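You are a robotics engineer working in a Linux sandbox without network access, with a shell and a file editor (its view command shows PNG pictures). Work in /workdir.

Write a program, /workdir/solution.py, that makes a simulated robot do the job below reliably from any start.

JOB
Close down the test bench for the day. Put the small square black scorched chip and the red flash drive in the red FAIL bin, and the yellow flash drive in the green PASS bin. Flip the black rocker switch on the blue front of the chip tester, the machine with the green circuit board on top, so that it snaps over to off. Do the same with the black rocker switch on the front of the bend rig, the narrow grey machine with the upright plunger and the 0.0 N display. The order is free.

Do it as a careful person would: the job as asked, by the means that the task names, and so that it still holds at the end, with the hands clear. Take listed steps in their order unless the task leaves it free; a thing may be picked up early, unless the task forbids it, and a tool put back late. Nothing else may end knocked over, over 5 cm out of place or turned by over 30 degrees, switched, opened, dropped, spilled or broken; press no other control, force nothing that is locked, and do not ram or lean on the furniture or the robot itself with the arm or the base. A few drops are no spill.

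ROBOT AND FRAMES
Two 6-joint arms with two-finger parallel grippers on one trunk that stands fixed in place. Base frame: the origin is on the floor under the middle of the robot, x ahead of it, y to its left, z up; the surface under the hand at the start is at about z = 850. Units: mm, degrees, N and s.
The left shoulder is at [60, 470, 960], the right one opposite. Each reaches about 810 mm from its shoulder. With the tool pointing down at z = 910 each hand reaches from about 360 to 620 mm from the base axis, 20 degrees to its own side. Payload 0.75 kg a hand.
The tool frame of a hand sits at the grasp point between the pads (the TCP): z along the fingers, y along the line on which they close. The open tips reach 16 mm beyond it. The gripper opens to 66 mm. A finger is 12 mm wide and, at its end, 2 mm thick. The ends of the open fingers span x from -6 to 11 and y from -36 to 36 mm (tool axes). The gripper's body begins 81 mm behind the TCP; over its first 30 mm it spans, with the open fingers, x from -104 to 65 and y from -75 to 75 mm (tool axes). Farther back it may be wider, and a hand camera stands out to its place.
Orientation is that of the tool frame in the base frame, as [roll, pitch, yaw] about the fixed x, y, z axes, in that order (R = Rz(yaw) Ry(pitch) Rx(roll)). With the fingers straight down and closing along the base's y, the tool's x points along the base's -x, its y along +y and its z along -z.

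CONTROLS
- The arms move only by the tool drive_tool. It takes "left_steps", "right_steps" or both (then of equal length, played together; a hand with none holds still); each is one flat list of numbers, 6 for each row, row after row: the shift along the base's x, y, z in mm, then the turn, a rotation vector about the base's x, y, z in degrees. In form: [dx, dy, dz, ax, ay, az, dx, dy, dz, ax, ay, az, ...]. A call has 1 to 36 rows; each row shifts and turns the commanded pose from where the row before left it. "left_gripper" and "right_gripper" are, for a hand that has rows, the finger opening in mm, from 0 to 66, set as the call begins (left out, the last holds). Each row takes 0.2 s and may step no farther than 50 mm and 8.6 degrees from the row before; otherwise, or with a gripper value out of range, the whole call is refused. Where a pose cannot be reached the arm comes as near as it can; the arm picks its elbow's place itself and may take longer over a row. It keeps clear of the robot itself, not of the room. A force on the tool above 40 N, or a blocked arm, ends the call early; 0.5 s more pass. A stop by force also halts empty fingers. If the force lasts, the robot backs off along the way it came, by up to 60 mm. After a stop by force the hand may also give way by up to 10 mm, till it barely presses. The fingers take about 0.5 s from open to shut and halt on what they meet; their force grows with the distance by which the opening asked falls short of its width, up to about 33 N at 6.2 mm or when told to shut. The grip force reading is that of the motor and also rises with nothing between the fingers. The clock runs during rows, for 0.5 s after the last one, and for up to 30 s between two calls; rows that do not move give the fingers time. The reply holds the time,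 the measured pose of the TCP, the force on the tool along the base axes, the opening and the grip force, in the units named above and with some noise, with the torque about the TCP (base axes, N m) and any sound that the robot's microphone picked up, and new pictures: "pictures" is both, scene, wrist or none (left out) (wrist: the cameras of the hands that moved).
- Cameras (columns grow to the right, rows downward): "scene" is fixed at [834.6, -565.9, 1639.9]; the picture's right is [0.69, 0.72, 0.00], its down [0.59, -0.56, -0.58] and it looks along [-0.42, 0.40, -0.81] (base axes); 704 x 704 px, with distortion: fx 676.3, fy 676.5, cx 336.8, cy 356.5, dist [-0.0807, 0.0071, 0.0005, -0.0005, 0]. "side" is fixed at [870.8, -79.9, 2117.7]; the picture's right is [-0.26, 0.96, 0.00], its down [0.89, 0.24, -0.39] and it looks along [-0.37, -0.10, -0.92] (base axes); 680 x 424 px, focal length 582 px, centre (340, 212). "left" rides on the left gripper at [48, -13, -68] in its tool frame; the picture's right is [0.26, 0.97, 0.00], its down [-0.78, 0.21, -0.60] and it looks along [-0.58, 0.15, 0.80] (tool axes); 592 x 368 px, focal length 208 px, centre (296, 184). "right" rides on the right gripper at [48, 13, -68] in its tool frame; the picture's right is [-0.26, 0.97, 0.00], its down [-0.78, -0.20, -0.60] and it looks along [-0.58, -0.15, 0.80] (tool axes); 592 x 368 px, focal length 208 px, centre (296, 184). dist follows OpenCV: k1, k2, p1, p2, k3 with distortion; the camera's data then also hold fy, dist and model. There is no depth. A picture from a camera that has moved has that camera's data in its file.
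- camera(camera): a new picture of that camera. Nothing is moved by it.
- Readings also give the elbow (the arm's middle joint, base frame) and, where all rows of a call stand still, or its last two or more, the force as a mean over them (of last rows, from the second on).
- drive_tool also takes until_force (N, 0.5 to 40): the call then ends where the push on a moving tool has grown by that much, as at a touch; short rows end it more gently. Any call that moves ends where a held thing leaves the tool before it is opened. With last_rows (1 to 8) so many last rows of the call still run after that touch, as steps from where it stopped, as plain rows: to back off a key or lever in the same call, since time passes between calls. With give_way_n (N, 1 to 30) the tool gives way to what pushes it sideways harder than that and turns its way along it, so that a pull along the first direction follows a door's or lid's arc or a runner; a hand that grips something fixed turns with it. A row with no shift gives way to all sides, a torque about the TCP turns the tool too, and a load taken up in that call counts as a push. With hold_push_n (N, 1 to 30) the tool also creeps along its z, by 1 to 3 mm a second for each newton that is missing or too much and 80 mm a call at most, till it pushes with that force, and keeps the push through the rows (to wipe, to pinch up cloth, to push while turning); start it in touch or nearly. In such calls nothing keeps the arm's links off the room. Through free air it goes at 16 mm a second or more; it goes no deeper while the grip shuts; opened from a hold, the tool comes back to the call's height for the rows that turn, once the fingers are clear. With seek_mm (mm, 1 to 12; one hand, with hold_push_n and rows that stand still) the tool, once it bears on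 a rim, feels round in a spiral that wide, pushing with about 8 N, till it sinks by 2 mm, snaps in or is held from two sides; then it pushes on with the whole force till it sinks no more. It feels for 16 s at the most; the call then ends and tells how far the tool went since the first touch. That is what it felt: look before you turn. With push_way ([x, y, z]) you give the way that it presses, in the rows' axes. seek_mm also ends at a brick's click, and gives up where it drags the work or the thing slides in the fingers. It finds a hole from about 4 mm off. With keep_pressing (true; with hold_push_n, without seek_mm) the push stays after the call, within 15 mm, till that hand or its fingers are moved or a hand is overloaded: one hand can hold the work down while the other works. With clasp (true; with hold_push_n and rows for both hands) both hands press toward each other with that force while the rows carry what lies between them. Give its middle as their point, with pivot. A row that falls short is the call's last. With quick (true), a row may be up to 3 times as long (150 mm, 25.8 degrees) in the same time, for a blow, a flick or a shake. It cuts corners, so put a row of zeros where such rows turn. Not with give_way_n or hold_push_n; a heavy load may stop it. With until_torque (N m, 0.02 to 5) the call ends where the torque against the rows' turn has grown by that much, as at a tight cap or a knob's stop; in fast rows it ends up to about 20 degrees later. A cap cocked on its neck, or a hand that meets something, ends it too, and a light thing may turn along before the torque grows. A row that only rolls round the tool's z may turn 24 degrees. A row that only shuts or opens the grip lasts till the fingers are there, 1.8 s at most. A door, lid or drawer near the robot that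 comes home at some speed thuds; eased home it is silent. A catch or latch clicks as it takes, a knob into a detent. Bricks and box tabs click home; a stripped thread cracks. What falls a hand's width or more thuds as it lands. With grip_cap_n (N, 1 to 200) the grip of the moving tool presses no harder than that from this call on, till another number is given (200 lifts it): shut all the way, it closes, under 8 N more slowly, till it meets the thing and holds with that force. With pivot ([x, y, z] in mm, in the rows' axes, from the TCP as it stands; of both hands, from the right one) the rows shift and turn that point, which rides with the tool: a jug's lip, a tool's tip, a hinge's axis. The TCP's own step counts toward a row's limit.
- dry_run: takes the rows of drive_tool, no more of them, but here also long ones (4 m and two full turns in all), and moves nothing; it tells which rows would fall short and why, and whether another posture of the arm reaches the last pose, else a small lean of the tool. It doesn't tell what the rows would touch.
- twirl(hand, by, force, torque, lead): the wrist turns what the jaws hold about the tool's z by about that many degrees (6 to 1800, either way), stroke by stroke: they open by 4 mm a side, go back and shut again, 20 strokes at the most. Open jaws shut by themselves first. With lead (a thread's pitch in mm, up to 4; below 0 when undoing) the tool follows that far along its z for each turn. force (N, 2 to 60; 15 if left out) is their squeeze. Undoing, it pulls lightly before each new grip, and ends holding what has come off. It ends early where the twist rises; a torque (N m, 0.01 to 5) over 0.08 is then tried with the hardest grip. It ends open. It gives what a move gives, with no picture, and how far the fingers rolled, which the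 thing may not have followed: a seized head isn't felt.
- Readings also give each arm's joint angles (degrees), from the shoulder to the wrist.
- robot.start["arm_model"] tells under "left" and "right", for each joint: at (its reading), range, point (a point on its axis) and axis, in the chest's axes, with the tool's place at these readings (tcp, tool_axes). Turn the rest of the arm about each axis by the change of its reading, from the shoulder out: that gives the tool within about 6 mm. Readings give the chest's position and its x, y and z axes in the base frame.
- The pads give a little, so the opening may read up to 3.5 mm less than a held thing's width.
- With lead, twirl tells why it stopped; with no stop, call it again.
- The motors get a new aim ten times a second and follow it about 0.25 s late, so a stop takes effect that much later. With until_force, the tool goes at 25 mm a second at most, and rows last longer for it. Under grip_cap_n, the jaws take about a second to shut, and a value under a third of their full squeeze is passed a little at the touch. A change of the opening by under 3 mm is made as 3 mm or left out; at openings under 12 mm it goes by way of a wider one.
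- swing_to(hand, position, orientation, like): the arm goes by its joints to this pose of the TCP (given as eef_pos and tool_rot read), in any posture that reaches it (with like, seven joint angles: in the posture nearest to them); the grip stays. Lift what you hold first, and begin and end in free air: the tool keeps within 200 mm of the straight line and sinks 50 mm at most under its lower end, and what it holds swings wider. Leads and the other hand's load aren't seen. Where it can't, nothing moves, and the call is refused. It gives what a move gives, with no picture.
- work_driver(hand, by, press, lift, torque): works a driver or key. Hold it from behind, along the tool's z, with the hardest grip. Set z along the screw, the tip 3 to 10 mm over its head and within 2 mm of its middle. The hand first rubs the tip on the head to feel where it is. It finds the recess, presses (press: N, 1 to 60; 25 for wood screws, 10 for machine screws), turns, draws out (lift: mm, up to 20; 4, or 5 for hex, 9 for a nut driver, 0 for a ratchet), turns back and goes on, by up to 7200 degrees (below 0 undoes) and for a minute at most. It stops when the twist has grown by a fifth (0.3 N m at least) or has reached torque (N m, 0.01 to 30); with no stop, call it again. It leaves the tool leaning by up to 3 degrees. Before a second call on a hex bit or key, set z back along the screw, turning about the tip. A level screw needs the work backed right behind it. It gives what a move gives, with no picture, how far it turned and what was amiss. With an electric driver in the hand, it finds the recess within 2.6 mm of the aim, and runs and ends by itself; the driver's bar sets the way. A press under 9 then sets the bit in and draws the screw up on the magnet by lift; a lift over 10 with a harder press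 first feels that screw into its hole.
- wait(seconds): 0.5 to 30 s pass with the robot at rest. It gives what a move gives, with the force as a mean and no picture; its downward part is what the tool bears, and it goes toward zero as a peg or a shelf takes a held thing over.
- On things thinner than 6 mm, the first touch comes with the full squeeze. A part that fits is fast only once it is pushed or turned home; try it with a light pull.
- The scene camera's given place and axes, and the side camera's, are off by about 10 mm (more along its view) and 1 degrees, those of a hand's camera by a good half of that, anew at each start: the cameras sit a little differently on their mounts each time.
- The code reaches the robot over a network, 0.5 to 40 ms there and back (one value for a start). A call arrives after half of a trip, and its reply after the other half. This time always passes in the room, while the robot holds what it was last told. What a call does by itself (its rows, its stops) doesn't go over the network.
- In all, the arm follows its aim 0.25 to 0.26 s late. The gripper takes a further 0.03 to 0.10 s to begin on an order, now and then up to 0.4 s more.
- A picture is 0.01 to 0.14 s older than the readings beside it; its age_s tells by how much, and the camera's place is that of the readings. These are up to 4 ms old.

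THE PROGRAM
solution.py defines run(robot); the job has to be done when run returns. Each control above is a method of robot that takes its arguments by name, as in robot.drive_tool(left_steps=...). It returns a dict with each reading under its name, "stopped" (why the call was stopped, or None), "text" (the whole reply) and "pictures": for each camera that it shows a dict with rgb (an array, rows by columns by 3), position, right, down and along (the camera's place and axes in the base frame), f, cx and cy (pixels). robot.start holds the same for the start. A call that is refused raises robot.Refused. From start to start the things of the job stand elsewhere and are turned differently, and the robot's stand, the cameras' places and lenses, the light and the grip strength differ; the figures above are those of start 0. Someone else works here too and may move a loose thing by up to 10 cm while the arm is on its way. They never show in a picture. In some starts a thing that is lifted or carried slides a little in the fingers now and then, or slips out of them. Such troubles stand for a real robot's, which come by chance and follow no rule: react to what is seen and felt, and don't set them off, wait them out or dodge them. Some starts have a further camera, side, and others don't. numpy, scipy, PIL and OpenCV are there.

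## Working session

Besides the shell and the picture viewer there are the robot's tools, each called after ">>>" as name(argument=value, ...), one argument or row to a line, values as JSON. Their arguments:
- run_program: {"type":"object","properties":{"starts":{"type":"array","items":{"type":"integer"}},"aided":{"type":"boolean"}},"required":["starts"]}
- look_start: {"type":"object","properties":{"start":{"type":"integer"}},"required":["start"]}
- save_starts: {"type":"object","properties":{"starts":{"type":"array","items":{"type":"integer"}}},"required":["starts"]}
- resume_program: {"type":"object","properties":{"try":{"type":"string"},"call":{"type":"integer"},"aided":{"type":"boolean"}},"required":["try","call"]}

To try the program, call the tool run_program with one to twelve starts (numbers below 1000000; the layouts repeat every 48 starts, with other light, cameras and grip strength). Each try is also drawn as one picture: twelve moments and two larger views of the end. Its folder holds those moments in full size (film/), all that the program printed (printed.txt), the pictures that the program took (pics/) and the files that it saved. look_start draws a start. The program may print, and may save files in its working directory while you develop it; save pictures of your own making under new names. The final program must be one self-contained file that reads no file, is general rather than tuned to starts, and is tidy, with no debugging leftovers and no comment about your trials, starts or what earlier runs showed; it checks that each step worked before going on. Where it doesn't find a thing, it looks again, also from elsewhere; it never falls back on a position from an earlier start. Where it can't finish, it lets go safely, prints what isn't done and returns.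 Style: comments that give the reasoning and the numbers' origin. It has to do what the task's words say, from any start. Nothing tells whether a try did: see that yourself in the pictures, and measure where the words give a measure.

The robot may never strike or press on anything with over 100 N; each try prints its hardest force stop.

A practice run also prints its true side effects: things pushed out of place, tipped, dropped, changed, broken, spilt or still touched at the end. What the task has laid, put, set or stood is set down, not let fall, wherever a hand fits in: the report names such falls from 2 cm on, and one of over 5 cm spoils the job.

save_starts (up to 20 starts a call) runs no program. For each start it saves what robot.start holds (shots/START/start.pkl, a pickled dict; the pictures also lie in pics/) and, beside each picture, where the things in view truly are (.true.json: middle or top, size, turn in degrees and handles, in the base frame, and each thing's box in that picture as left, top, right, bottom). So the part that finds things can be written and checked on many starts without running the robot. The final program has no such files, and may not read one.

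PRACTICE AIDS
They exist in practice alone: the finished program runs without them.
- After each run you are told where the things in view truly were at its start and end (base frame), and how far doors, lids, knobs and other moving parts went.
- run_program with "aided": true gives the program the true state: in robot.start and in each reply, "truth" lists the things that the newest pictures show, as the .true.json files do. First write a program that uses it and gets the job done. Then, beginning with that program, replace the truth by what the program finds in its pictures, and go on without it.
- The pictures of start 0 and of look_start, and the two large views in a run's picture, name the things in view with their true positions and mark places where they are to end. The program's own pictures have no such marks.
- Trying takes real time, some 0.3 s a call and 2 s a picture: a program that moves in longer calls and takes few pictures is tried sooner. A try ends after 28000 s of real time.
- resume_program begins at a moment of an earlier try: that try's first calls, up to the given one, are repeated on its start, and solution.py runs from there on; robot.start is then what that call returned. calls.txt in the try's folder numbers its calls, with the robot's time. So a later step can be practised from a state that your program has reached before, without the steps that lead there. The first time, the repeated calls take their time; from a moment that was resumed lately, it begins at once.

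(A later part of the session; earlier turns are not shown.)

```bash
cd /workdir && cat parts/p6_job.py
```

```text
# ---------------------------------------------------------------- the job

KINDS = (FAIL_BIN, PASS_BIN, CHIP, RED_DRIVE, YELLOW_DRIVE)
# The chip goes first, while its bin is empty and the drives are there to rest it on.
SORTING = ((CHIP, FAIL_BIN), (RED_DRIVE, FAIL_BIN), (YELLOW_DRIVE, PASS_BIN))
MOVED = 130.0  # a thing may be moved by 10 cm, and two cameras may disagree by 3 cm
NO_WAY, RELAY, NEW_ARM = 1e3, 60.0, 20.0  # costs, on the scale of the plans
# Camera height, yaw, lean and way of the lean for the calibration: each wrist joint swings wide.
SURVEY = ((300, 0, 10, 0), (245, 50, 5, 60), (240, -50, 10, -60), (190, 20, 30, 0),
          (260, -25, 25, -50), (280, -60, 0, 0), (300, 30, 20, 70), (200, 65, 10, 0))
# Views of one thing, the second from more nearly overhead; past a load, the camera looks aside.
LOOKS = ((300,), (220, 35, -15, 0))
LOADED_LOOKS = ((300, 0, 0, 0, 17, 28), (300, 0, 0, 0, 17, -28))
ALL_OVER = np.array([(360, 50), (600, 100), (620, 380), (560, 680), (380, 650), (400, 330)])


class Job:
    """What is known about the bench, and the steps that act on it."""

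    def __init__(self, robot):
        self.robot = robot
        self.arms = [Arm(robot, side) for side in SHOULDER]
        self.known = {}  # each kind of loose thing, where it was last seen or put
        self.trace = {}  # where each was last known for certain, even if it is missing since
        self.doubted = {kind: [] for kind in KINDS}  # places that a closer look ruled out
        self.broken_off = {}  # where each lay when a hand last lost sight of it on the way down
        self.wide = []  # the fixed cameras' pictures, till a hand moves again
        self.first = []  # their pictures from before anything was touched
        self.focus = np.array([550.0, 0.0])  # the middle of the work, once the chip is found
        self.relays = []  # which arm has put which thing down for the other one
        self.fallen = set()  # what has slipped from the fingers and not been set down since
        self.upset = set()  # what may no longer lie face up
        self.turnings = 0  # tries at righting the chip
        self.done = set()

    # ------------------------------------------------------------ getting about

    def room(self, arm, without=None):
        return Room([thing for kind, thing in self.known.items() if kind is not without],
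                    list(arm.panels.values()))

    def bins(self):
        return [self.known[kind] for kind in BINS if kind in self.known]

    def other(self, arm):
        return self.arms[arm is self.arms[0]]

    def nearest(self, place):
        """The arm to look at a place with; one that is at work already is worth 15 cm."""
        return min(self.arms, key=lambda arm: np.linalg.norm(place[:2] - SHOULDER[arm.side][:2])
                   - 150 * arm.calibrated)

    def check_load(self, arm):
        """A load has left the fingers if they have closed further than its width allows."""
        if arm.load and arm.reply["stopped"]:
            arm.drive([STILL] * 3)
        if arm.load and arm.reading.opening < arm.load.width / 2:
            kind = arm.load.kind
            if arm.load.height(arm.pose) > 20:  # any less is as good as being set down
                self.fallen.add(kind)
            self.upset.add(kind)
            self.trace[kind], arm.load = arm.pose[0][:2], None
            raise Setback(f"the {kind.name} left the fingers")

    def go(self, arm, path, **options):
        stopped = arm.follow(path, **options)
        self.check_load(arm)
        if stopped:
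            raise Setback(f"the {arm.side} arm was stopped")

    def rise(self, arm, level=TRAVEL_LEVEL):
        """Bring the fingertips and their load up to a level; at first the arm falls short."""
        for _ in range(3):
            p, R = arm.pose
            lowest = p[2] + np.min(np.vstack([TIP, arm.load.outline if arm.load else TIP]) @ R[2])
            if lowest > level - 12:
                break
            arm.follow([raised(arm.side, (p, R), level - lowest)], pace=15)
            self.check_load(arm)

    def travel(self, arm, goal, grip=None, **options):
        """Through free air, with the other arm out of the way."""
        self.park(self.other(arm))
        self.move(arm, goal, grip=grip, **options)

    def move(self, arm, goal, **options):
        self.wide = []
        self.rise(arm)
        if min(self.room(arm).clearance(pose, OPEN) for pose in arm.sweep(goal)) < ENOUGH_ROOM:
            # The hand is 20 cm long across: turn it well away from the machines.
            self.go(arm, [raised(arm.side, (arm.pose[0] - [70, 0, 0], arm.pose[1]), 40)])
            self.go(arm, arm.sweep(raised(arm.side, (goal[0] - [70, 0, 0], goal[1]), 40)))
        self.go(arm, arm.sweep(goal), **options)

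    def skim(self, arm, goal):
        """To a pose 4 to 5 cm up, staying that low if, even sagging, the hand clears the bins."""
        way = product(lines(arm.pose[0] + 25 * UP, goal[0] - 20 * UP), [arm.pose] + arm.sweep(goal))
        if min(self.room(arm).clearance((p, R), arm.load.width) for p, (_, R) in way) > 12:
            self.rise(arm, BENCH + 45)
        else:
            self.travel(arm, raised(arm.side, goal, 35))
        self.go(arm, arm.sweep(goal))

    def park(self, arm):
        """Ahead of its shoulder and 20 cm up, a hand is clear of the work and of the view."""
        rest = SHOULDER[arm.side] + [290, 0, 100], tool_turn(0)
        if arm.miss(rest) > 35:
            self.move(arm, rest)

    # ------------------------------------------------------------ looking

    def calibrate(self, arm):
        """Survey the bench toward the work, which also shows the machines behind it."""
        if arm.calibrated:
            return
        shoulder = SHOULDER[arm.side][:2]
        way = np.clip(bearing(self.focus - shoulder), -35, 35)  # further round lies no bench
        readings = []
        for reach, way in ((520, way), (430, way / 3)):
            centre = shoulder + reach * rot_z(way)[:2, 0]
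            for look in SURVEY:
                pose = viewpoint(arm.side, self.room(arm), np.r_[centre, BENCH], *look)
                if pose is not None:
                    self.travel(arm, pose, OPEN)
                    arm.look()
                    readings.append(arm.reading)
            mount = fit_mount(readings, arm.mount)
            error, spots = fit_joint_errors(readings, mount or arm.mount, centre)
            dbg('cal', arm.side, len(readings), mount and mount[0], error, spots)
            if mount and spots > 80:
                break
        # A fit that rests on a handful of spots is worse than none.
        arm.mount, arm.joint_error, arm.calibrated = mount or arm.mount, error * (spots > 30), True
        views = [arm.view(reading) for reading in readings]
        arm.mat = mat_colour(views)
        self.note_panels(arm, views)

    def note_panels(self, arm, views):
        for machine in (TESTER, RIG):
            if machine not in arm.panels:
                panel = find_panel(views, machine)
                dbg('panel', machine.name, panel.place, round(panel.yaw, 1), round(panel.score, 2))
                if panel.score > 0.67:  # the fronts score about 0.8, their neighbours below 0.6
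                    arm.panels[machine] = panel

    def match(self, view, kind, near, radius, floor=BENCH, zones=None):
        """The best fit for a thing on one level. After a mishap it may lie any way up."""
        avoid = self.doubted[kind] if floor == BENCH else ()
        fits = [find_thing(view, kind, near, radius, floor, zones, avoid)]
        for zones in kind.overturned if kind in self.upset and fits[0].score < SURE else ():
            fit = find_thing(view, kind, near, radius, floor, zones, avoid)
            # A plainer pattern says less.
            fits.append(replace(fit, score=0.9 * fit.score, face_down=zones is UNDERSIDE))
        return max(fits, key=lambda fit: fit.score)

    def spot(self, view, kind, near=None, radius=0.0):
        """The best fit for a thing, on the bench or in a bin."""
        fits = [self.match(view, kind, near, radius)]
        for box in self.bins() if kind not in BINS else ():
            if near is None or beyond_outline(box, near) < radius:
                zones = LABEL_ON_RED if (kind, box.kind) == (RED_DRIVE, FAIL_BIN) else None
                place, reach = (near, radius) if 0 < radius < 80 else (box.place, 80)
                fit = self.match(view, kind, place, reach, BIN_FLOOR, zones)
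                if shows_floor(view, box, fit.place):
                    fit.within = box.kind if box.view is view else None
                    fits = [f for f in fits if beyond_outline(box, f.place) > 0] + [fit]
        return max(fits, key=lambda fit: fit.score)

    def remember(self, thing):
        self.known[thing.kind], self.trace[thing.kind] = thing, thing.place

    def take_stock(self, view, wanted=None):
        """Renew the place of all that a view shows well, the bins first. A small thing counts
        as moved only if it is the one that the view was taken for."""
        for kind in [kind for kind in KINDS if kind in self.known]:
            last = self.known[kind]
            radius = MOVED if kind is wanted or kind in BINS else 40
            needed = SURE if kind in self.trace else CERTAIN
            if last.fresh and kind is wanted:
                radius, needed = 30, PLAUSIBLE  # nothing else came there: a poor outline will do
            fit = replace(self.spot(view, kind, last.place, radius), fresh=last.fresh)
            if fit.score >= SURE or kind is wanted: dbg('   see', kind.name, fit.place, round(fit.yaw), round(fit.score, 2), fit.within and fit.within.name)
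            if fit.score >= needed:
                self.remember(fit)

    def inspect(self, arm, kind):
        """Measure a thing, and what is round it, from above with the arm that is going to act."""
        self.calibrate(arm)
        last = self.known[kind]
        for look in LOADED_LOOKS if arm.load else LOOKS:
            pose = viewpoint(arm.side, self.room(arm), np.r_[last.place, BENCH], *look)
            if pose is not None:
                self.travel(arm, pose, None if arm.load else OPEN)
                self.take_stock(arm.look(), kind)
                if self.known[kind] is not last:
                    return self.known[kind]
        del self.known[kind]
        if last.view:
            self.doubted[kind].append(last.place)
        raise Setback(f"the {kind.name} is not where it was thought to be")

    def wide_views(self):
        if not self.wide:
            for arm in self.arms:
                self.park(arm)
            names = [name for name in ("scene", "side") if name in self.robot.start["pictures"]]
            self.wide = [View(self.robot.camera(camera=name)["pictures"][name]) for name in names]
            self.first = self.first or self.wide
        return self.wide

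    def hand_views(self, near):
        """Pictures from the hands: all round a place, or without one, of all that they reach."""
        for arm in self.arms if near is None else [self.nearest(near)]:
            places = (ALL_OVER * [1, np.sign(SHOULDER[arm.side][1])] if near is None
                      else near + [[0, 80], [80, 0], [0, -80], [-80, 0]])
            for place in places:
                pose = viewpoint(arm.side, self.room(arm), np.r_[place, BENCH])
                if pose is not None:
                    self.travel(arm, pose, None if arm.load else OPEN)
                    yield arm.look()

    def locate(self, kind):
        """Where a thing is; a missing one is searched near its trace, then all over the bench.
        A fallen one may look much like the litter round it, but the litter was there before."""
        if kind in self.known:
            return self.known[kind]
        near, fits = self.trace.get(kind), []
        for view, first in zip(self.wide_views(), self.first):
            self.take_stock(view)
            if kind in self.upset:
                fits.append(replace(self.spot(view.since(first), kind, near, MOVED), fresh=True))
            else:
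                fits.append(self.spot(view, kind, near, MOVED))
        if max(fit.score for fit in fits) < PLAUSIBLE or len(self.doubted[kind]) > 1:
            for view in self.hand_views(near):
                fits.append(self.spot(view, kind, near, MOVED))
                if fits[-1].score >= CERTAIN:
                    break
        best = max(fits, key=lambda fit: fit.score)
        dbg('locate', kind.name, [(f.place, round(f.score, 2)) for f in fits])
        if best.score < PLAUSIBLE:
            self.doubted[kind] = []  # give the places that were ruled out a second chance
            self.trace.pop(kind, None)
            raise Setback(f"the {kind.name} is not to be seen")
        self.known[kind] = best
        if best.score >= CERTAIN:
            self.remember(best)
        return best

    # ------------------------------------------------------------ sorting

    def grasp_plan(self, arm, thing):
        return plan_grasp(arm.side, self.room(arm, thing.kind), thing)

    def bin_plan(self, arm, load, box):
        spots = spots_in(box, load.kind, self.trace.get(load.kind, self.focus))
        return plan_release(arm.side, self.room(arm, load.kind), spots, load)

    def relay_cost(self, arm, kind, box):
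        """What it takes to pass a thing on by way of the bench, for the other arm to bin it."""
        other, upright = self.other(arm), (np.array([0, 0, BENCH + TIP[2]]), tool_turn(0, 10))
        plan = self.bin_plan(other, Load.of(Found(kind, np.zeros(2), 0, 1), upright), box)
        again = self.relays.count((arm, kind))  # or it could go back and forth for ever
        return (plan.cost + RELAY * (1 + 3 * again) + NEW_ARM * (not other.calibrated)
                if plan else NO_WAY)

    def choose_arm(self, thing, box):
        """The arm that is to pick a thing up, and whether it then has to pass it on."""
        choices = []
        for arm in self.arms:
            grasp = self.grasp_plan(arm, thing)
            if grasp:
                plan = self.bin_plan(arm, Load.of(thing, grasp.pose), box)
                ways = (plan.cost if plan else NO_WAY), self.relay_cost(arm, thing.kind, box)
                dbg('choice', arm.side, grasp.cost, ways)
                choices.append((grasp.cost + min(ways) + NEW_ARM * (not arm.calibrated), arm,
                                ways[1] < ways[0]))
        if not choices:  # a rough place may only seem out of reach: let the nearest arm measure it
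            return self.nearest(thing.place), False
        return min(choices, key=lambda choice: choice[0])[1:]

    def draw_clear(self, arm, thing):
        """Slide a thing that no pinch gets at to where one does, with the fingertips on top.
        False where there is no way."""
        room = self.room(arm, thing.kind)
        for shift in ways_out(room, thing):
            moved = replace(thing, place=thing.place + shift, view=None)
< truncated lines 290-363 >
...(-5 < arm.reading.opening - width < 4 for width in widths):
            arm.set_grip(plan.opening)
            self.upset.add(kind)
            raise Setback(f"the fingers missed the {kind.name}")
        arm.load, arm.grasp = replace(Load.of(thing, arm.pose), width=arm.reading.opening), plan
        del self.known[kind]

    def deepen_grip(self, arm):
        """Only 3 mm of the fingertips hold a chip taken off the bench, so the least slide loses it.
        Rested on the nearest flash drive, which is narrower, it can be taken 1 cm deeper."""
        leans = np.degrees(np.arctan2(-arm.load.up[0], -arm.load.up[2])) + np.arange(-15, 16, 5)
        drives = [drive for drive in map(self.known.get, DRIVES) if drive and drive.floor == BENCH]
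        for drive in sorted(drives, key=lambda near: np.linalg.norm(near.place - arm.pose[0][:2])):
            plan = plan_grasp(arm.side, self.room(arm, drive.kind), drive, leans, (0, -10, 10))
            dbg('rest', drive.kind.name, plan and (plan.cost, plan.pose[0], plan.opening))
            if plan is None:
                continue
            self.skim(arm, between(plan.pose, plan.above, 0.55))
            fit = self.spot(arm.look(), drive.kind, drive.place, 25)
            dbg('  drive', fit.place - drive.place, seen_shift(drive, fit), round(fit.score, 2), arm.pose[0] - plan.pose[0])
            if fit.score >= PLAUSIBLE:
                p, R = plan.pose[0] + seen_shift(drive, fit), plan.pose[1]
                top = BENCH + drive.kind.size[2]
                self.go(arm, [(p + (top - BENCH + 12) * UP, R)], pace=12)
                self.land_load(arm, (p + (top - BENCH + 2) * UP, R))
                dbg('  off', arm.pose[0] - p)
                self.let_go(arm, top, arm.load.width + 12)
                arm.land((p, R), touch=True)
                dbg('  down', arm.pose[0] - p)
                self.pinch(arm, self.known[CHIP], plan)
                return

    def set_down(self, arm, plan, floor, is_clear):
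        """Lower the load and let go of it. The place is checked twice on the way, but without
        pausing for it: a load that slips up there falls."""
        dbg('release', plan.cost, plan.pose[0], inverse(arm.side, plan.pose))
        self.travel(arm, plan.above, pictures="wrist")
        for share in (1, 0.2):
            if share < 1:
                self.go(arm, [between(plan.pose, plan.above, share)], pace=18, pictures="wrist")
            if not is_clear(arm.view(arm.reading)):
                raise Setback(f"the place for the {arm.load.kind.name} has changed")
        self.land_load(arm, plan.pose)
        self.let_go(arm, floor, plan.opening)
        self.go(arm, [between(plan.pose, plan.above, 0.5), plan.above], pace=15)

    def land_load(self, arm, pose):
        height = arm.land((pose[0] + arm.ground * UP, pose[1]), touch=False)
        dbg('landed', height)
        self.check_load(arm)
        if height > 15:
            raise Setback(f"the {arm.load.kind.name} does not get down")

    def let_go(self, arm, floor, opening):
        self.remember(arm.load.lying(arm.pose, floor))
        self.fallen.discard(arm.load.kind)
        arm.load = None
        arm.set_grip(opening)

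    def put_on_bench(self, arm, taker):
        """Set the load on bare mat, where the arm `taker` can easily pick it up again. The first
        wide pictures propose the place, which spares the load a detour; the hand checks it."""
        close, room = arm.look(), self.room(arm)
        patch = level_grid((-55, -55), (56, 56), 5.0, 0.0)
        spots, choices = [], []
        for spot in level_grid((270, -600), (560, 601), 20.0, BENCH).reshape(-1, 3):
            far = max(np.linalg.norm(spot - SHOULDER[a.side]) for a in (arm, taker))
            gap = min([beyond_outline(thing, spot) for thing in room.things], default=100)
            bare = min(max(mat_share(view, spot + patch, unseen=0) for view in self.first),
                       mat_share(close, spot + patch))
            spots.append((max(far - 540, 380 - far, 0) / 2 + max(90 - gap, 0) + 300 * (1 - bare),
                          *spot))
        for spot in sorted(spots)[:36:3]:
            if choices and min(cost for cost, _, _ in choices) < spot[0] + 30:
                break
            plan = plan_release(arm.side, room, [spot], arm.load)
            grasp = plan and self.grasp_plan(taker, arm.load.lying(plan.pose, BENCH))
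            if grasp:
                choices.append((plan.cost + grasp.cost, plan, spot[1:] + 0.6 * patch))
        if not choices:
            raise Setback(f"there is no free place for the {arm.load.kind.name}")
        _, plan, around = min(choices, key=lambda choice: choice[0])
        self.set_down(arm, plan, BENCH, lambda view: mat_share(view, around) > 0.8)

    def advance(self, kind, bin_kind):
        """Bring a thing one step nearer to its bin; true once it has been seen lying in it."""
        box = self.locate(bin_kind)
        arm = next((arm for arm in self.arms if arm.load), None)
        if arm is None:
            thing = self.locate(kind)
            if thing.within is not bin_kind and beyond_outline(box, thing.place) < 0:
                thing = self.inspect(self.nearest(box.place), kind)
            if thing.within is bin_kind:
                return True
            arm, passing_on = self.choose_arm(thing, self.known[bin_kind])
            if not passing_on:
                self.inspect(arm, bin_kind)
            thing = self.inspect(arm, kind)
            if thing.face_down and self.turnings < 4:
                self.turn_over(arm, thing)
                return False
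            self.pick(arm, thing)
            if kind is CHIP and not passing_on:
                self.deepen_grip(arm)
        elif self.bin_plan(arm, arm.load, box):
            self.inspect(arm, bin_kind)
        box = self.known[bin_kind]
        plan, relay = self.bin_plan(arm, arm.load, box), self.relay_cost(arm, kind, box)
        if plan and plan.cost <= relay:
            if box.view.hand != arm.side:
                return False
            self.set_down(arm, plan, BIN_FLOOR, lambda view: bin_is_there(view, box))
        else:
            # If neither arm can bin it as it is held, a new grip from a better angle may do.
            self.put_on_bench(arm, self.other(arm) if relay < NO_WAY else arm)
            self.relays.append((arm, kind))
        return False

    def sort(self, kind, bin_kind):
        self.done.discard(kind)
        for _ in range(12):
            with attempt():
                if self.advance(kind, bin_kind):
                    self.done.add(kind)
                    return
        for arm in self.arms:
            self.empty_hand(arm)

    def check_bins(self):
        """Someone else works here too: see that all is still where it was put, and have another
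        go at what is not. A chip that the red drive has come to lie on can't be seen again."""
        covered = ({CHIP, RED_DRIVE} <= self.done
                   and beyond_outline(self.known[RED_DRIVE], self.known[CHIP].place) < 25)
        steps = [step for step in SORTING if not (covered and step[0] is CHIP)]
        for kind in self.done.intersection(kind for kind, _ in steps):
            self.known[kind].within = None
        for step in steps:
            self.sort(*step)

    def empty_hand(self, arm):
        """Put down what is still held: on free mat, or failing that where it was picked up."""
        for _ in range(3):
            if arm.load:
                with attempt():
                    self.put_on_bench(arm, arm)
        if arm.load:
            arm.follow(arm.sweep(arm.grasp.above))
            arm.land(arm.grasp.pose, touch=False)
            self.let_go(arm, BENCH, arm.grasp.opening)

    # ------------------------------------------------------------ switching off

    def find_front(self, arm, machine):
        """A machine's front as one arm measures it; if its survey missed it, it looks again."""
        self.calibrate(arm)
        outward, views = np.sign(SHOULDER[arm.side][1]), []
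        for y in (0, 200, 400, 600):
            pose = viewpoint(arm.side, self.room(arm), np.array([700, y * outward, BENCH]),
                             height=220, lean=25, aim=30)
            if machine not in arm.panels and pose is not None:
                self.travel(arm, pose, OPEN)
                views.append(arm.look())
                self.note_panels(arm, views[-2:])
        return arm.panels.get(machine)

    def press_plan(self, machine):
        """The arm that gets at a machine's rocker best, and how."""
        things = list(self.known.values())
        arm = next((arm for arm in self.arms if machine in arm.panels), self.nearest(self.focus))
        panel = self.find_front(arm, machine) or self.find_front(self.other(arm), machine)
        if panel:
            arm = min(self.arms, key=lambda arm: plan_press(arm.side, things, panel).cost
                      + NEW_ARM * (not arm.calibrated))
            panel = self.find_front(arm, machine)
        if not panel:
            raise Setback(f"the front of the {machine.name} has not been seen well")
        return arm, plan_press(arm.side, things, panel)

    def display(self, arm, machine):
        """How much lettering a machine's display shows, seen between the open fingers."""
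        u0, u1, z0, z1 = machine.display
        middle = on_panel(arm.panels[machine], np.array((u0 + u1) / 2), np.array((z0 + z1) / 2))
        pose = viewpoint(arm.side, self.room(arm), middle, height=160, lean=25, aim=33)
        if pose is None:
            return None
        self.travel(arm, pose, OPEN)
        return lettering(arm.look(), arm.panels[machine])

    def aim(self, arm, plan, panel):
        """Bring the shut fingertips up to a rocker, measuring it again on the way."""
        self.travel(arm, plan.pose(panel, *APPROACH[0]), 50)
        for stage in APPROACH[1:3]:
            self.go(arm, [plan.pose(panel, *stage)], pace=12)
            seen = refine_panel([arm.look()], panel, 1.5, -62, yaw_too=False)
            dbg('   refine', seen.place - panel.place, round(seen.score, 2), arm.pose[0] - plan.pose(panel, *stage)[0])
            if seen.score > SURE and np.linalg.norm(seen.place - panel.place) < 15:
                panel = seen
        arm.set_grip(0)
        for stage in APPROACH[3:]:
            arm.follow([plan.pose(panel, *stage)], pace=8)
            dbg('   stage', stage, arm.pose[0] - plan.pose(panel, *stage)[0], arm.reading.joints)
        return panel

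    def push(self, arm, plan, panel, touch, lead):
        """Push toward the upper half of a rocker, and tell where the nose got to.

        The first push creeps. At this reach friction alone reads 20 to 35 N, so the stop at
        40 N may end it too soon; a later one then goes `lead` N past that touch in a single row.
        """
        way, target = plan.way(panel), plan.nose(panel, 0, 0)
        # The joints give by the square of their lever: about 2 N a mm with the wrist 16 cm over
        # the fingertips, 14 N a mm with the arm stretched out flat.
        give = (arm.pose[1][2, 2] * (HAND + TIP[2])) ** 2 / 60e3
        arm.clicked, arm.hardest, trailing = False, 0.0, 0.0
        for _ in range(25):
            nose = arm.pose[0] + arm.pose[1] @ NOSE
            left = (target - nose) @ way
            steer = np.clip(target - nose - left * way, -1.5, 1.5) * (left > 10)
            dbg('   push', round(left, 1), target - nose - left * way, round(trailing, 1), arm.reply[arm.side + '_wrist_force'])
            step = 2 if touch is None else np.clip((touch - nose) @ way + 2 + lead * give, 2, 45)
            here, (p, R) = (plan.pose(panel, left - trailing - s, 0) for s in (0, step))
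            stopped = arm.drive(rows_between(here, (p + steer, R), 48) + [STILL])
            ahead = (arm.pose[0] + arm.pose[1] @ NOSE - nose) @ way
            trailing = max(trailing + step - ahead, 0)
            if arm.clicked or stopped or touch is not None or trailing > 3 + 25 * give or left < -6:
                break
        dbg('   end', round(left - ahead, 1), 'step', round(step, 1), 'give', round(give, 2), arm.reply[arm.side + '_wrist_force'])
        return nose + max(ahead, 0) * way

    def press(self, arm, plan, machine, touch, lead):
        panel = arm.panels[machine]
        dbg('press', plan, np.hypot(*(panel.place - SHOULDER[arm.side])[:2]), lead)
        reached = self.push(arm, plan, self.aim(arm, plan, panel), touch, lead)
        # Drawing back lets the arm sag by 2 cm, so it goes up at the same time.
        p, R = arm.pose
        arm.follow([(p - 20 * plan.way(panel) + 25 * UP, R), plan.pose(panel, 90, 70)], pace=12)
        return reached if touch is None or (reached - touch) @ plan.way(panel) > 0 else touch

    def switch_off(self, machine):
        """Press, and go by the display going dark; by the click if the display can't be read."""
        lit, touch, lead = None, None, 0
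        for _ in range(8):
            with attempt():
                arm, plan = self.press_plan(machine)
                lit = lit or self.display(arm, machine)
                touch = self.press(arm, plan, machine, touch, lead)
                now = self.display(arm, machine)
                dbg('display', lit, now, arm.clicked)
                if now < lit / 2 if now is not None and lit and lit > 0.035 else arm.clicked:
                    self.done.add(machine)
                    return
                # A switch takes 25 N at most. If more has not done it, feel for it afresh.
                touch, lead = (touch, lead + 8) if arm.hardest < 72 and lead < 32 else (None, 0)

    # ------------------------------------------------------------ the whole of it

    def work(self):
        for kind in KINDS:
            with attempt():
                self.locate(kind)
        if CHIP in self.known:
            self.focus = self.known[CHIP].place - [0, 40]  # the boards lie to its right
        for kind, bin_kind in SORTING:
            self.sort(kind, bin_kind)
        for machine in (TESTER, RIG):
            self.switch_off(machine)
        self.check_bins()

    def report(self):
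        open_steps = [f"the {kind.name} is not seen in the {box.name}" for kind, box in SORTING
                      if kind not in self.done]
        open_steps += [f"the {machine.name} is not seen to be off" for machine in (TESTER, RIG)
                       if machine not in self.done]
        open_steps += [f"the {kind.name} fell into its bin instead of being set down"
                       for kind in self.fallen & self.done]
        print(f"Not done: {'; '.join(open_steps)}." if open_steps else "The bench is closed down.")


def run(robot):
    job = Job(robot)
    with attempt(robot.Refused):
        job.work()
    for step, arm in product((job.empty_hand, job.park), job.arms):
        with attempt(robot.Refused):
            step(arm)
    job.report()
```

```bash
cd /workdir && sed -n 280,372p parts/p6_job.py
```

```text
        if not choices:  # a rough place may only seem out of reach: let the nearest arm measure it
            return self.nearest(thing.place), False
        return min(choices, key=lambda choice: choice[0])[1:]

    def draw_clear(self, arm, thing):
        """Slide a thing that no pinch gets at to where one does, with the fingertips on top.
        False where there is no way."""
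        room = self.room(arm, thing.kind)
        for shift in ways_out(room, thing):
            moved = replace(thing, place=thing.place + shift, view=None)
            plan = self.grasp_plan(arm, moved) and plan_slide(arm.side, room, thing, shift)
            if plan:
                dbg('slide', shift, plan.cost, plan.pose[0], inverse(arm.side, plan.pose))
                self.travel(arm, plan.above, 0)
                arm.settle(plan.above, 3)
                for share in (0.45, 0.18):
                    self.go(arm, [between(plan.pose, plan.above, share)], pace=12)
                arm.land(plan.pose, touch=True)
                p, R = arm.pose
                arm.follow([(p + np.r_[shift, 0], R)], pace=4, hold_push_n=3, push_way=[0, 0, -1])
                dbg('slid', arm.pose[0] - p, arm.reply[arm.side + '_wrist_force'])
                self.go(arm, [raised(arm.side, arm.pose, 45)], pace=12)
                self.upset.add(thing.kind)
                self.remember(replace(moved, within=None, fresh=False))
                return True
        return False

    def turn_over(self, arm, chip):
        """Right a chip that has fallen face down: take it with the hand leaning back as far as its
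        body allows, and let go of it leaning forward. With no room for that, move it first."""
        self.turnings += 1
        room = replace(self.room(arm, CHIP), litter=0)  # the usual margin still clears the boards
        places = [chip.place + shift for shift in ways_out(room, chip) or [0]]
        grasp = plan_grasp(arm.side, room, chip, leans=(-38,), skews=(0,))
        if grasp:  # held 5 mm off its middle, the chip hangs lower
            grasp.pose = nudged(grasp.pose, np.r_[-8 * grasp.pose[1][:2, 2], 0, 0, 0, 0])
        if grasp and plan_topple(arm.side, room, places, Load.of(chip, grasp.pose)):
            self.pick(arm, chip, grasp)
            plan = plan_topple(arm.side, room, places, arm.load) or grasp
            self.set_down(arm, plan, BENCH, lambda view: True)
        else:
            self.pick(arm, chip)
            self.put_on_bench(arm, arm)

    def pick(self, arm, thing, plan=None):
        """Go down in stages, looking at each, since the thing may be moved at any time. If it was
        lost from sight before and yet lies where it did, it is only hidden from close by."""
        kind, plan = thing.kind, plan or self.grasp_plan(arm, thing)
        if plan is None:
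            way = self.grasp_plan(self.other(arm), thing) or self.draw_clear(arm, thing)
            if not way and thing.score < CERTAIN:  # more likely a part of something else
                self.doubted[kind].append(self.known.pop(kind).place)
            raise Setback(f"the {arm.side} hand had no room to take the {kind.name}")
        dbg('grasp', plan.cost, plan.pose[0], plan.opening, inverse(arm.side, plan.pose))
        self.travel(arm, plan.above, plan.opening)
        arm.settle(plan.above, 4)
        shift = np.zeros(3)
        hidden = np.linalg.norm(thing.place - self.broken_off.pop(kind, np.inf)) < 5
        for share in (1, 0.45, 0.18, 0):
            p, R = between(plan.pose, plan.above, share)
            if share == 0:
                height = arm.land((p + shift, R), touch=True)
                dbg('landed', height)
                if height > 10:
                    raise Setback(f"something is in the way beside the {kind.name}")
                arm.ground = height
            elif share < 1:
                self.go(arm, [(p + shift, R)], pace=12)
            fit = self.spot(arm.look(), kind, thing.place + shift[:2], 25)
            dbg('  close', share, fit.place - thing.place, round(fit.yaw - thing.yaw), round(fit.score, 2), arm.pose[0] - p - shift)
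            if fit.score >= PLAUSIBLE and np.linalg.norm(seen_shift(thing, fit)) < 11:
                shift = seen_shift(thing, fit)
            elif not hidden:
                self.broken_off[kind] = thing.place
                raise Setback(f"the {kind.name} seems to have moved")
        self.pinch(arm, replace(thing, place=thing.place + shift[:2]), plan)

    def pinch(self, arm, thing, plan):
        """The pads give by up to 3.5 mm; any other width is not the thing, or not squarely."""
        kind = thing.kind
        arm.set_grip(0)
        dbg('width', arm.reading.opening)
        widths = kind.size[1:2] if kind is CHIP else kind.size[1:]  # a drive may lie on its side
        if not any(-5 < arm.reading.opening - width < 4 for width in widths):
            arm.set_grip(plan.opening)
            self.upset.add(kind)
            raise Setback(f"the fingers missed the {kind.name}")
        arm.load, arm.grasp = replace(Load.of(thing, arm.pose), width=arm.reading.opening), plan
        del self.known[kind]

    def deepen_grip(self, arm):
        """Only 3 mm of the fingertips hold a chip taken off the bench, so the least slide loses it.
        Rested on the nearest flash drive, which is narrower, it can be taken 1 cm deeper."""
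```

```bash
cd /workdir && cat parts/p4_arm.py parts/p5_plan.py
```

```text
# ---------------------------------------------------------------- moving an arm

STILL = np.zeros(6)  # a row that only lets time pass


def rows_between(a, b, pace):
    """Equal rows from one pose to another, none longer than `pace` mm or 8 degrees."""
    step = np.r_[b[0] - a[0], turn_between(a[1], b[1])]
    n = int(max(np.linalg.norm(step[:3]) / pace, np.linalg.norm(step[3:]) / 8)) + 1
    return [step / n] * n


class Setback(Exception):
    """A step did not work out. The hand draws back, and the job goes on from a fresh look."""


@contextmanager
def attempt(*other_troubles):
    """Run a step that may not work out: a setback is told, and does not end the job."""
    try:
        yield
    except (Setback, *other_troubles) as trouble:
        print(f"Setback: {trouble}.")


class Arm:
    """One arm, steered by its true pose: the reading, corrected by the calibration.

    The soft joints rest up to 2 cm off their command, so every move is given as a step from
    where the hand is, and is followed by corrections where the place matters.
    """

    def __init__(self, robot, side):
        self.robot, self.side = robot, side
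        self.reply, self.reading = robot.start, Reading.of(side, robot.start)
        (p, R), camera = self.reading.pose, given_camera(self.reading.picture)
        self.mount = R.T @ (camera[0] - p), R.T @ camera[1]
        self.joint_error = np.zeros(6)
        self.calibrated = False
        self.mat = None  # the bench mat's colour in this hand's camera
        self.panels = {}  # the machines' fronts as this arm has measured them
        self.grip = OPEN
        self.load, self.grasp = None, None  # what it holds, and the plan by which it took that
        self.ground = 0.0  # how much higher than expected the fingers last met the bench
        self.clicked, self.hardest = False, 0.0  # what a push has sounded and felt like

    @property
    def pose(self):
        return self.reading.true_pose(self.joint_error)

    def drive(self, rows, grip=None, **options):
        """Play rows; tells why they were stopped, or None."""
        if grip is not None or self.reply.get("stopped"):  # a stop also halts the fingers
            self.grip = self.grip if grip is None else float(grip)
            options[self.side + "_gripper"] = self.grip
        for first in range(0, len(rows), 36):
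            options[self.side + "_steps"] = np.ravel(rows[first:first + 36]).astype(float).tolist()
            self.reply = self.robot.drive_tool(**options)
            self.reading = Reading.of(self.side, self.reply)
            self.clicked |= "click" in str(self.reply.get("heard"))
            if self.reply["stopped"]:
                force = re.search(r"at (\d+) N", self.reply["stopped"])
                self.hardest = max(self.hardest, float(force[1]) if force else 0)
                break
        return self.reply["stopped"]

    def follow(self, path, pace=35.0, **options):
        """Go through a list of poses on straight lines, `pace` mm a row."""
        rows = [row for a, b in zip([self.pose] + path, path) for row in rows_between(a, b, pace)]
        return self.drive(rows + [STILL], **options)

    def sweep(self, goal):
        """A straight line to `goal` on which the hand turns as the joints would turn it, so the
        wrist never takes the short way through its end stop."""
        start, end = self.reading.joints + self.joint_error, inverse(self.side, goal)
        here = self.pose[0]
        n = int(np.abs(end - start).max() / 20) + 1
        return [(here + s * (goal[0] - here), forward(self.side, start + s * (end - start))[1])
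                for s in np.arange(1, n) / n] + [goal]

    def miss(self, goal):
        """How far off the hand is, in mm or degrees, whichever is more."""
        p, R = self.pose
        return max(np.linalg.norm(goal[0] - p), np.linalg.norm(turn_between(R, goal[1])))

    def settle(self, goal, within, tries=3):
        for _ in range(tries):
            if self.miss(goal) > within:
                self.follow([goal], pace=10)

    def land(self, goal, touch):
        """Go down to `goal`, with `touch` on till the hand bears; tells how high it ended.

        Going down freely, friction reads as up to 8 N and may hold the hand 2 cm behind its
        command. So a touch is more force with some trailing, or much trailing near the goal.
        Near its shoulder the arm is as stiff as 4 N a mm, and takes shorter steps.
        """
        step = np.interp(np.hypot(*(goal[0] - SHOULDER[self.side])[:2]), (300, 500), (1.5, 3))
        stopped = self.follow([goal], pace=5)
        trailing = max(self.pose[0][2] - goal[0][2], 0)
        for _ in range(16):
            height = self.pose[0][2] - goal[0][2]
            pushed = self.reply[self.side + "_wrist_force"][2] > 11
            bears = trailing > (1 if pushed else 18 + 2 * max(height, 0))
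            if stopped or bears or height < 3 and not touch:
                break
            stopped = self.drive([[0, 0, -step, 0, 0, 0], STILL])
            trailing = max(trailing + step - height + self.pose[0][2] - goal[0][2], 0)
        return self.pose[0][2] - goal[0][2]

        """Move the fingers; a stop by force halts them, so they may need telling again."""
        for _ in range(3):
            if not self.drive([STILL] * 4, grip=opening):
                break

    def look(self):
        """A picture from the hand at rest. It is older than its reading, so wait a row first."""
        self.drive([STILL], pictures="wrist")
        return self.view(self.reading)

    def view(self, reading):
        return hand_view(reading, self.joint_error, self.mount, self.mat, self.load)


# ---------------------------------------------------------------- choosing poses

TRAVEL_LEVEL = BENCH + 80.0  # the bins' rims, the 2 cm that an arm may sag, and 1 cm to spare
ENOUGH_ROOM = 6.0  # about twice what the calibrated hand is off


def lines(*corners):
    """Points at most 1 cm apart along a chain of corners, so that no bin wall fits between."""
    corners = np.array(corners, float)
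    return np.vstack([np.linspace(a, b, int(np.linalg.norm(b - a) / 10) + 2)
                      for a, b in zip(corners, corners[1:])])


def rectangle(x0, x1, y, z):
    return lines((x0, -y, z), (x1, -y, z), (x1, y, z), (x0, y, z), (x0, -y, z))


FINGER = np.vstack([lines((-27, 6, -49), (-3, 1, 16), (8, 1, 16), (29, 6, -49)),
                    lines((-24, 30, -55), (-22, 35, -42), (-17, 23, -31), (-3, 3, 16),
                          (8, 3, 16), (17, 23, -31), (22, 35, -42), (24, 30, -55))])
# Within the given outline of the body: the finger rails, the block on the outer side, the hand
# camera on its stalk on the inner side, and the back of the wrist.
BODY = np.vstack([rectangle(-35, 35, 75, -81), rectangle(-104, 65, 23, -81),
                  rectangle(-104, 65, 23, -135), rectangle(40, 56, 24, -62),
                  rectangle(40, 65, 24, -75), rectangle(-30, 30, 30, -HAND - 30)])


def within_reach(side, pose):
    """Whether the joints get there with room to correct, and with the wrist clearly bent.

    A straight wrist lines up both roll joints, and the hand then strays from its path.
    """
    if not 200 < stretch(side, pose) < STRETCHED - 6:
        return False
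    q = inverse(side, pose)
    return q[1] < 68 and 15 < q[4] < 120 and abs(q[5]) < 150


def raised(side, pose, height):
    """A pose lifted by `height`, mostly back along the fingers, which keeps their aim in view,
    and drawn in as far as it takes not to stretch the arm more."""
    fingers = pose[1][:, 2]
    inward = -rot_z(bearing(pose[0] - HAND * fingers - SHOULDER[side]))[:, 0]
    p = pose[0] + height * (0.3 * UP + 0.7 * fingers / min(fingers[2], -0.5))
    for _ in range(60):
        if stretch(side, (p, pose[1])) <= max(stretch(side, pose), STRETCHED - 20):
            break
        p = p + 2 * inward
    return p, pose[1]


def between(a, b, share):
    """A pose on the straight line between two with the same orientation."""
    return a[0] + share * (b[0] - a[0]), a[1]


NO_LOAD = np.zeros((0, 3))


def half_size(kind):
    """Half the length and width of a thing; a drive's plug may be at either end."""
    return np.array(kind.size[:2]) / 2 + [12 * (kind in DRIVES), 0]


@dataclass
class Room:
    """What a hand has to keep off: loose things, the machines' fronts and the bench."""
    things: list
    panels: list
    litter: float = 8.0  # tweezers and boards lie about, up to this high

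    def clearance(self, pose, opening, load=NO_LOAD):
        """Least distance from the hand, and the points `load` that it holds, to any of them."""
        cloud = np.vstack([BODY, *on_fingers(FINGER, opening), load]) @ pose[1].T + pose[0]
        gaps = [cloud[:len(BODY), 2] - BENCH - self.litter]
        for thing in self.things:
            aside = np.max(np.abs(in_frame_of(thing, cloud)) - half_size(thing.kind), axis=1)
            if thing.kind in BINS:
                aside = np.abs(aside + 1.5) - 1.5  # hollow, with 3 mm walls
            above = cloud[:, 2] - thing.floor - thing.kind.size[2]
            # What lies in a bin may be touched, if the alternative is to graze the bin's wall.
            gaps.append(np.hypot(np.maximum(aside, 0), np.maximum(above, 0))
                        + 10 * (thing.floor == BIN_FLOOR))
        for panel in self.panels:
            # The tester's dial stands out by 22 mm; all that is higher is set back.
            ahead = (panel.place - cloud) @ rot_z(panel.yaw)[:, 0]
            gaps.append(ahead - np.where(cloud[:, 2] < BENCH + 90, 22, 0))
        return min(gap.min() for gap in gaps)


@dataclass
class Plan:
    """A pose down at the work, and the one at travel level from which it is reached."""
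    cost: float
    pose: tuple
    above: tuple
    opening: float

    def gap(self, room, load=NO_LOAD):
        """The tightest place on the way down; one that is too tight ends the search."""
        gap = np.inf
        for share in (0, 0.25, 0.5, 0.75):
            if gap > ENOUGH_ROOM / 2:
                pose = between(self.pose, self.above, share)
                gap = min(gap, room.clearance(pose, self.opening, load))
        return gap


def best_plan(side, room, hands, spots, load=NO_LOAD):
    """The cheapest pair of a hand (cost, orientation, opening) and a spot (cost, x, y, z) that
    fits, with the fingertips over the spot and the lowest point at its height; or None.

    A stretched arm is hard to steer, and a tight fit leaves nothing for errors: both cost extra.
    """
    spots, choices = np.array(spots), []
    for cost, R, opening in hands:
        fingers = on_fingers(FINGER, opening).reshape(-1, 3)
        # A leaning finger stands on one corner of its end, and that is where it grips.
        tips = R @ (TIP + [4 * np.clip(-4 * R[2, 0], -1, 1), 0, 0])
        places = spots[:, 1:] - [tips[0], tips[1], np.min(np.vstack([fingers, load]) @ R[2])]
        far = np.linalg.norm(places - HAND * R[:, 2] - SHOULDER[side], axis=1)
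        costs = cost + spots[:, 0] + 0.8 * np.maximum(far - 565, 0)
        choices += [(c, p, R, opening) for c, p, d in zip(costs, places, far) if d < STRETCHED - 6]
    best = None
    for cost, p, R, opening in sorted(choices, key=lambda choice: choice[0])[:4000]:
        if best and cost >= best.cost:
            break
        if room.clearance((p, R), opening, load) < ENOUGH_ROOM or not within_reach(side, (p, R)):
            continue
        low = p[2] + np.min(np.vstack([TIP, load]) @ R[2])
        plan = Plan(cost, (p, R), raised(side, (p, R), TRAVEL_LEVEL - low), opening)
        gap = plan.gap(room, load)
        plan.cost += 4 * max(18 - gap, 0) + abs(inverse(side, plan.pose)[5]) / 12
        if gap > ENOUGH_ROOM and within_reach(side, plan.above):
            best = plan if best is None or plan.cost < best.cost else best
    return best


def clutter(thing, yaw, opening):
    """Share of the bench beside a thing, where the fingertips come down, that is not bare."""
    if thing.view is None or thing.floor != BENCH:
        return 0.0
    strip = level_grid((-9, thing.kind.size[1] / 2 + 5), (9.1, opening / 2 + 8), 2.0, 0.0)
    strips = np.array([strip, strip * [1, -1, 1]]) @ rot_z(yaw).T
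    return 1 - mat_share(thing.view, strips + np.r_[thing.place, BENCH])


def plan_grasp(side, room, thing, leans=range(-30, 51, 5), skews=(0, -12, 12, -24, 24)):
    """Pinch a thing across its width, with both fingertips down on what it lies on.

    The hand may lean about the line on which the fingers close. Last resorts for reach and room
    are to meet the thing askew, which the fingers straighten out, and, for the thicker drives,
    to lean a little sideways.
    """
    hands = []
    turns = range(0, 360, 90 if thing.kind is CHIP else 180)
    sideways = (0,) if thing.kind is CHIP else (0, -7, 7)
    for quarter, skew, spare in product(turns, skews, (24, 12)):
        yaw, opening = thing.yaw + quarter + skew, thing.kind.size[1] + spare + abs(skew) / 3
        cost = 2 * abs(skew) + 2 * (24 - spare) + 150 * clutter(thing, yaw, opening)
        for lean, roll in product(leans, sideways):
            R = turn(roll * rot_z(yaw)[:, 0]) @ tool_turn(yaw, lean)
            hands.append((cost + lean ** 2 / 30 + 3 * abs(roll), R, opening))
    return best_plan(side, room, hands, [(0, *thing.place, thing.floor)])


def ways_out(room, thing):
    """Shifts that give a thing more room, the best first: in a bin to its middle, and on the
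    bench over bare mat, away from the other things and rather toward the robot."""
    for other in room.things:
        if other.kind in BINS and beyond_outline(other, thing.place) < 0:
            return [other.place + x * rot_z(other.yaw)[:2, 0] - thing.place for x in (0, 25, -25)]
    outline = rectangle(*half_size(thing.kind)[[0, 0, 1]] * [-1, 1, 1], 0) @ rot_z(thing.yaw).T
    choices = []
    for way, length in product(range(0, 360, 30), (35, 60)):
        shift = length * rot_z(way)[:2, 0]
        path = [outline + np.r_[thing.place + share * shift, BENCH] for share in (0, 0.3, 0.6, 1)]
        gaps = [min([beyond_outline(other, points).min() for other in room.things], default=40)
                for points in path]
        if min(gaps[1:]) >= min(gaps[0], 3) and mat_share(thing.view, path[-1]) > 0.7:
            littered = 1 - mat_share(thing.view, path[-1] + 1.5 * outline)
            cost = max(40 - gaps[-1], 0) + 60 * littered + shift[0] / 6 + length / 5
            choices.append((cost, *shift))
    return [np.array(choice[1:]) for choice in sorted(choices)[:4]]


def plan_slide(side, room, thing, shift):
    """Stand the shut fingertips on a thing, with room for them before and after the shift.

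    The hand leans the way it is going, off the wall that the thing lies at. The pose is 1 cm
    high, as a drive may stand on its side; the rest is felt.
    """
    way, shoulder = bearing(shift), bearing(thing.place - SHOULDER[side][:2])
    hands = [(lean + abs(off) / 10, tool_turn(shoulder + yaw, -lean, way + off), 0) for
             yaw, lean, off in product(range(-90, 91, 15), (0, 8, 16, 24), (0, -45, 45))]
    spots = [(2 * ahead, *(thing.place + ahead * rot_z(way)[:2, 0]),
              thing.floor + thing.kind.size[2] + 10 * (thing.kind is not CHIP)) for ahead in (0, 6)]
    after = [replace(other, place=other.place - shift) for other in room.things]
    return best_plan(side, Room(room.things + after, room.panels), hands, spots)


@dataclass
class Load:
    """A thing in the hand: its outline, and the way that was up, both in the tool frame."""
    kind: Kind
    outline: np.ndarray
    up: np.ndarray
    width: float

    @classmethod
    def of(cls, thing, pose):
        x, y = half_size(thing.kind)
        flat = rectangle(-x, x, y, 0) @ rot_z(bearing(pose[1][:, 1]) + 90).T
        outline = (flat + np.r_[thing.place, thing.floor] - pose[0]) @ pose[1]
        return cls(thing.kind, outline, UP @ pose[1], thing.kind.size[1])

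    def height(self, pose):
        """How high over the bench its lowest point is at this pose."""
        return pose[0][2] + np.min(self.outline @ pose[1][2]) - BENCH

    def lying(self, pose, floor):
        """Where the thing is to be expected when it is let go at this pose."""
        middle = pose[0] + pose[1] @ (self.outline.min(0) + self.outline.max(0)) / 2
        return Found(self.kind, middle[:2], bearing(pose[1][:, 1]) + 90, 0.0, floor)


def plan_release(side, room, spots, load):
    """Set a load down, about level, on one of the spots, with room to open the fingers.

    It is let go 3 mm short: rubber fingertips that bear on a light bin drag it as they open.
    """
    toward = bearing(np.array(spots[0][1:]) - SHOULDER[side])
    hands = []
    for yaw, lean, roll in product(range(-90, 91, 15), range(0, 46, 5), (0, -15, 15)):
        R = turn(roll * rot_z(toward + yaw)[:, 0]) @ tool_turn(toward + yaw, lean)
        tilt = np.degrees(np.arccos(min(R[2] @ load.up, 1)))
        if tilt < 32:
            hands.append((lean / 3 + tilt ** 2 / 15, R, load.width + 9))
    return best_plan(side, room, hands, np.add(spots, [0, 0, 0, 3]), load.outline)


def plan_topple(side, room, places, load):
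    """Hold the chip 10 degrees past upright (at 6 it topples onto its other face), as low over
    one of the places as the hand camera allows, so that it does not tumble on."""
    toward = bearing(places[0] - SHOULDER[side][:2])
    turns = [tool_turn(toward + yaw, lean)
             for yaw, lean in product(range(-135, 136, 15), range(60, 69))]
    hands = [(0, R, load.width + 15) for R in turns if R[2] @ load.up < np.cos(np.radians(100))]
    spots = [(6 * height + np.linalg.norm(place - places[0]) / 10, *place, BENCH + height)
             for place, height in product(places, range(2, 17, 2))]
    return best_plan(side, room, hands, spots, load.outline)


def spots_in(box, kind, origin):
    """Places in a bin for a thing that comes from `origin`, the middle preferred. The chip leaves
    that free for the drive and, being held by its thin edges only, takes the shortest way."""
    middle, spots = 36 if kind is CHIP else 0, []
    for x, y in product(range(-60, 61, 12), (0, -14, 14, -28, 28)):
        place = box.place + rot_z(box.yaw)[:2, :2] @ [x, y]
        cost = abs(abs(x) - middle) / (1 if abs(x) < middle else 6) + abs(y) / 3
        if kind is CHIP:
            way = np.linspace(place, origin, int(np.linalg.norm(origin - place)) + 2)
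            cost += max(np.sum(beyond_outline(box, way) < 0) - 40, 0) / 2
        spots.append((cost, *place, BIN_FLOOR))
    return sorted(spots)


def viewpoint(side, room, target, height=300.0, yaw=0.0, lean=0.0, toward=0.0, aim=17.0, aside=0.0):
    """A pose whose camera is `height` over the bench and looks at `target`; or None.

    As the camera sees them, the fingertips lie 28 degrees off the tool's z; `aim` is that angle
    for the target, and `aside` puts it to one side. Yaw and the way of the lean count from the
    arm's own direction. For far targets the hand stays back and leans out more.
    """
    way = bearing(target - SHOULDER[side])
    for more in range(0, 61, 5):
        R = rot_z(way) @ rot_y(-more) @ tool_turn(yaw, lean, toward)
        ray = R @ turn([aside, 0, 0]) @ rot_y(-aim)[:, 2]
        if ray[2] < -0.25:
            pose = target + ray * (BENCH + height - target[2]) / ray[2] - R @ [48, 0, -68], R
            if (within_reach(side, pose) and stretch(side, pose) < 570
                    and inverse(side, pose)[4] > 25 and room.clearance(pose, OPEN) > 30):
                return pose
    return None


NOSE = np.array([-3.0, 0.0, 16.0])  # the edge of the shut fingertips that leads in a push
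PRESS_HEIGHT = 10.0  # above the pivot: the rocker's upper half, 15 mm high, is its off side
APPROACH = ((110, 60), (75, 35), (48, 16), (30, 5), (18, 0))  # the nose's way in: back, and up


@dataclass
class Press:
    """How the hand stands to a rocker: its greatest lean, and its turn off the arm's line."""
    side: str
    lean: float
    swing: float
    cost: float = 0.0

    def way(self, panel):
        return rot_z(bearing(panel.place - SHOULDER[self.side]) + self.swing)[:, 0]

    def nose(self, panel, back, up):
        """At the very end of its reach, the arm aims 5 mm toward the rocker's nearer edge."""
        away, along = panel.place - SHOULDER[self.side], rot_z(panel.yaw)[:, 1]
        aside = np.interp(np.hypot(*away[:2]), (785, 800), (0, 5)) * np.sign(away @ along)
        return panel.place - aside * along - back * self.way(panel) + (PRESS_HEIGHT + up) * UP

    def pose(self, panel, back, up):
        """The hand is as level as a clearly bent wrist allows, so it lies flatter as the arm
        reaches out. Near full stretch, the shoulder's stop at 70 degrees leaves less bend."""
        nose = self.nose(panel, back, up)
        bend = np.interp(np.hypot(*(nose - SHOULDER[self.side])[:2]), (760, 785, 803), (24, 15, 7))
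        for lean in np.arange(self.lean, 20, -0.5):
            R = tool_turn(bearing(self.way(panel)), lean)
            if inverse(self.side, (nose - R @ NOSE, R))[4] >= bend:
                break
        return nose - R @ NOSE, R


def plan_press(side, things, panel):
    """The way to a rocker that keeps the hand camera, which hangs underneath, off the bins."""
    plans = []
    for lean, swing in product((74, 55, 51, 48, 45), (0, -10, 10, -20, 20)):
        plan = Press(side, lean, swing)
        poses = [plan.pose(panel, *stage) for stage in APPROACH + ((3, 0),)]
        gap = min(Room(things, []).clearance(pose, 0) for pose in poses)
        plan.cost = (abs(swing) / 2 + (74 - lean) / 10 + 4 * max(15 - gap, 0)
                     + np.interp(stretch(side, poses[-1]), (560, 602, 606, 700), (0, 20, 99, 999)))
        plans.append(plan)
    return min(plans, key=lambda plan: plan.cost)
```

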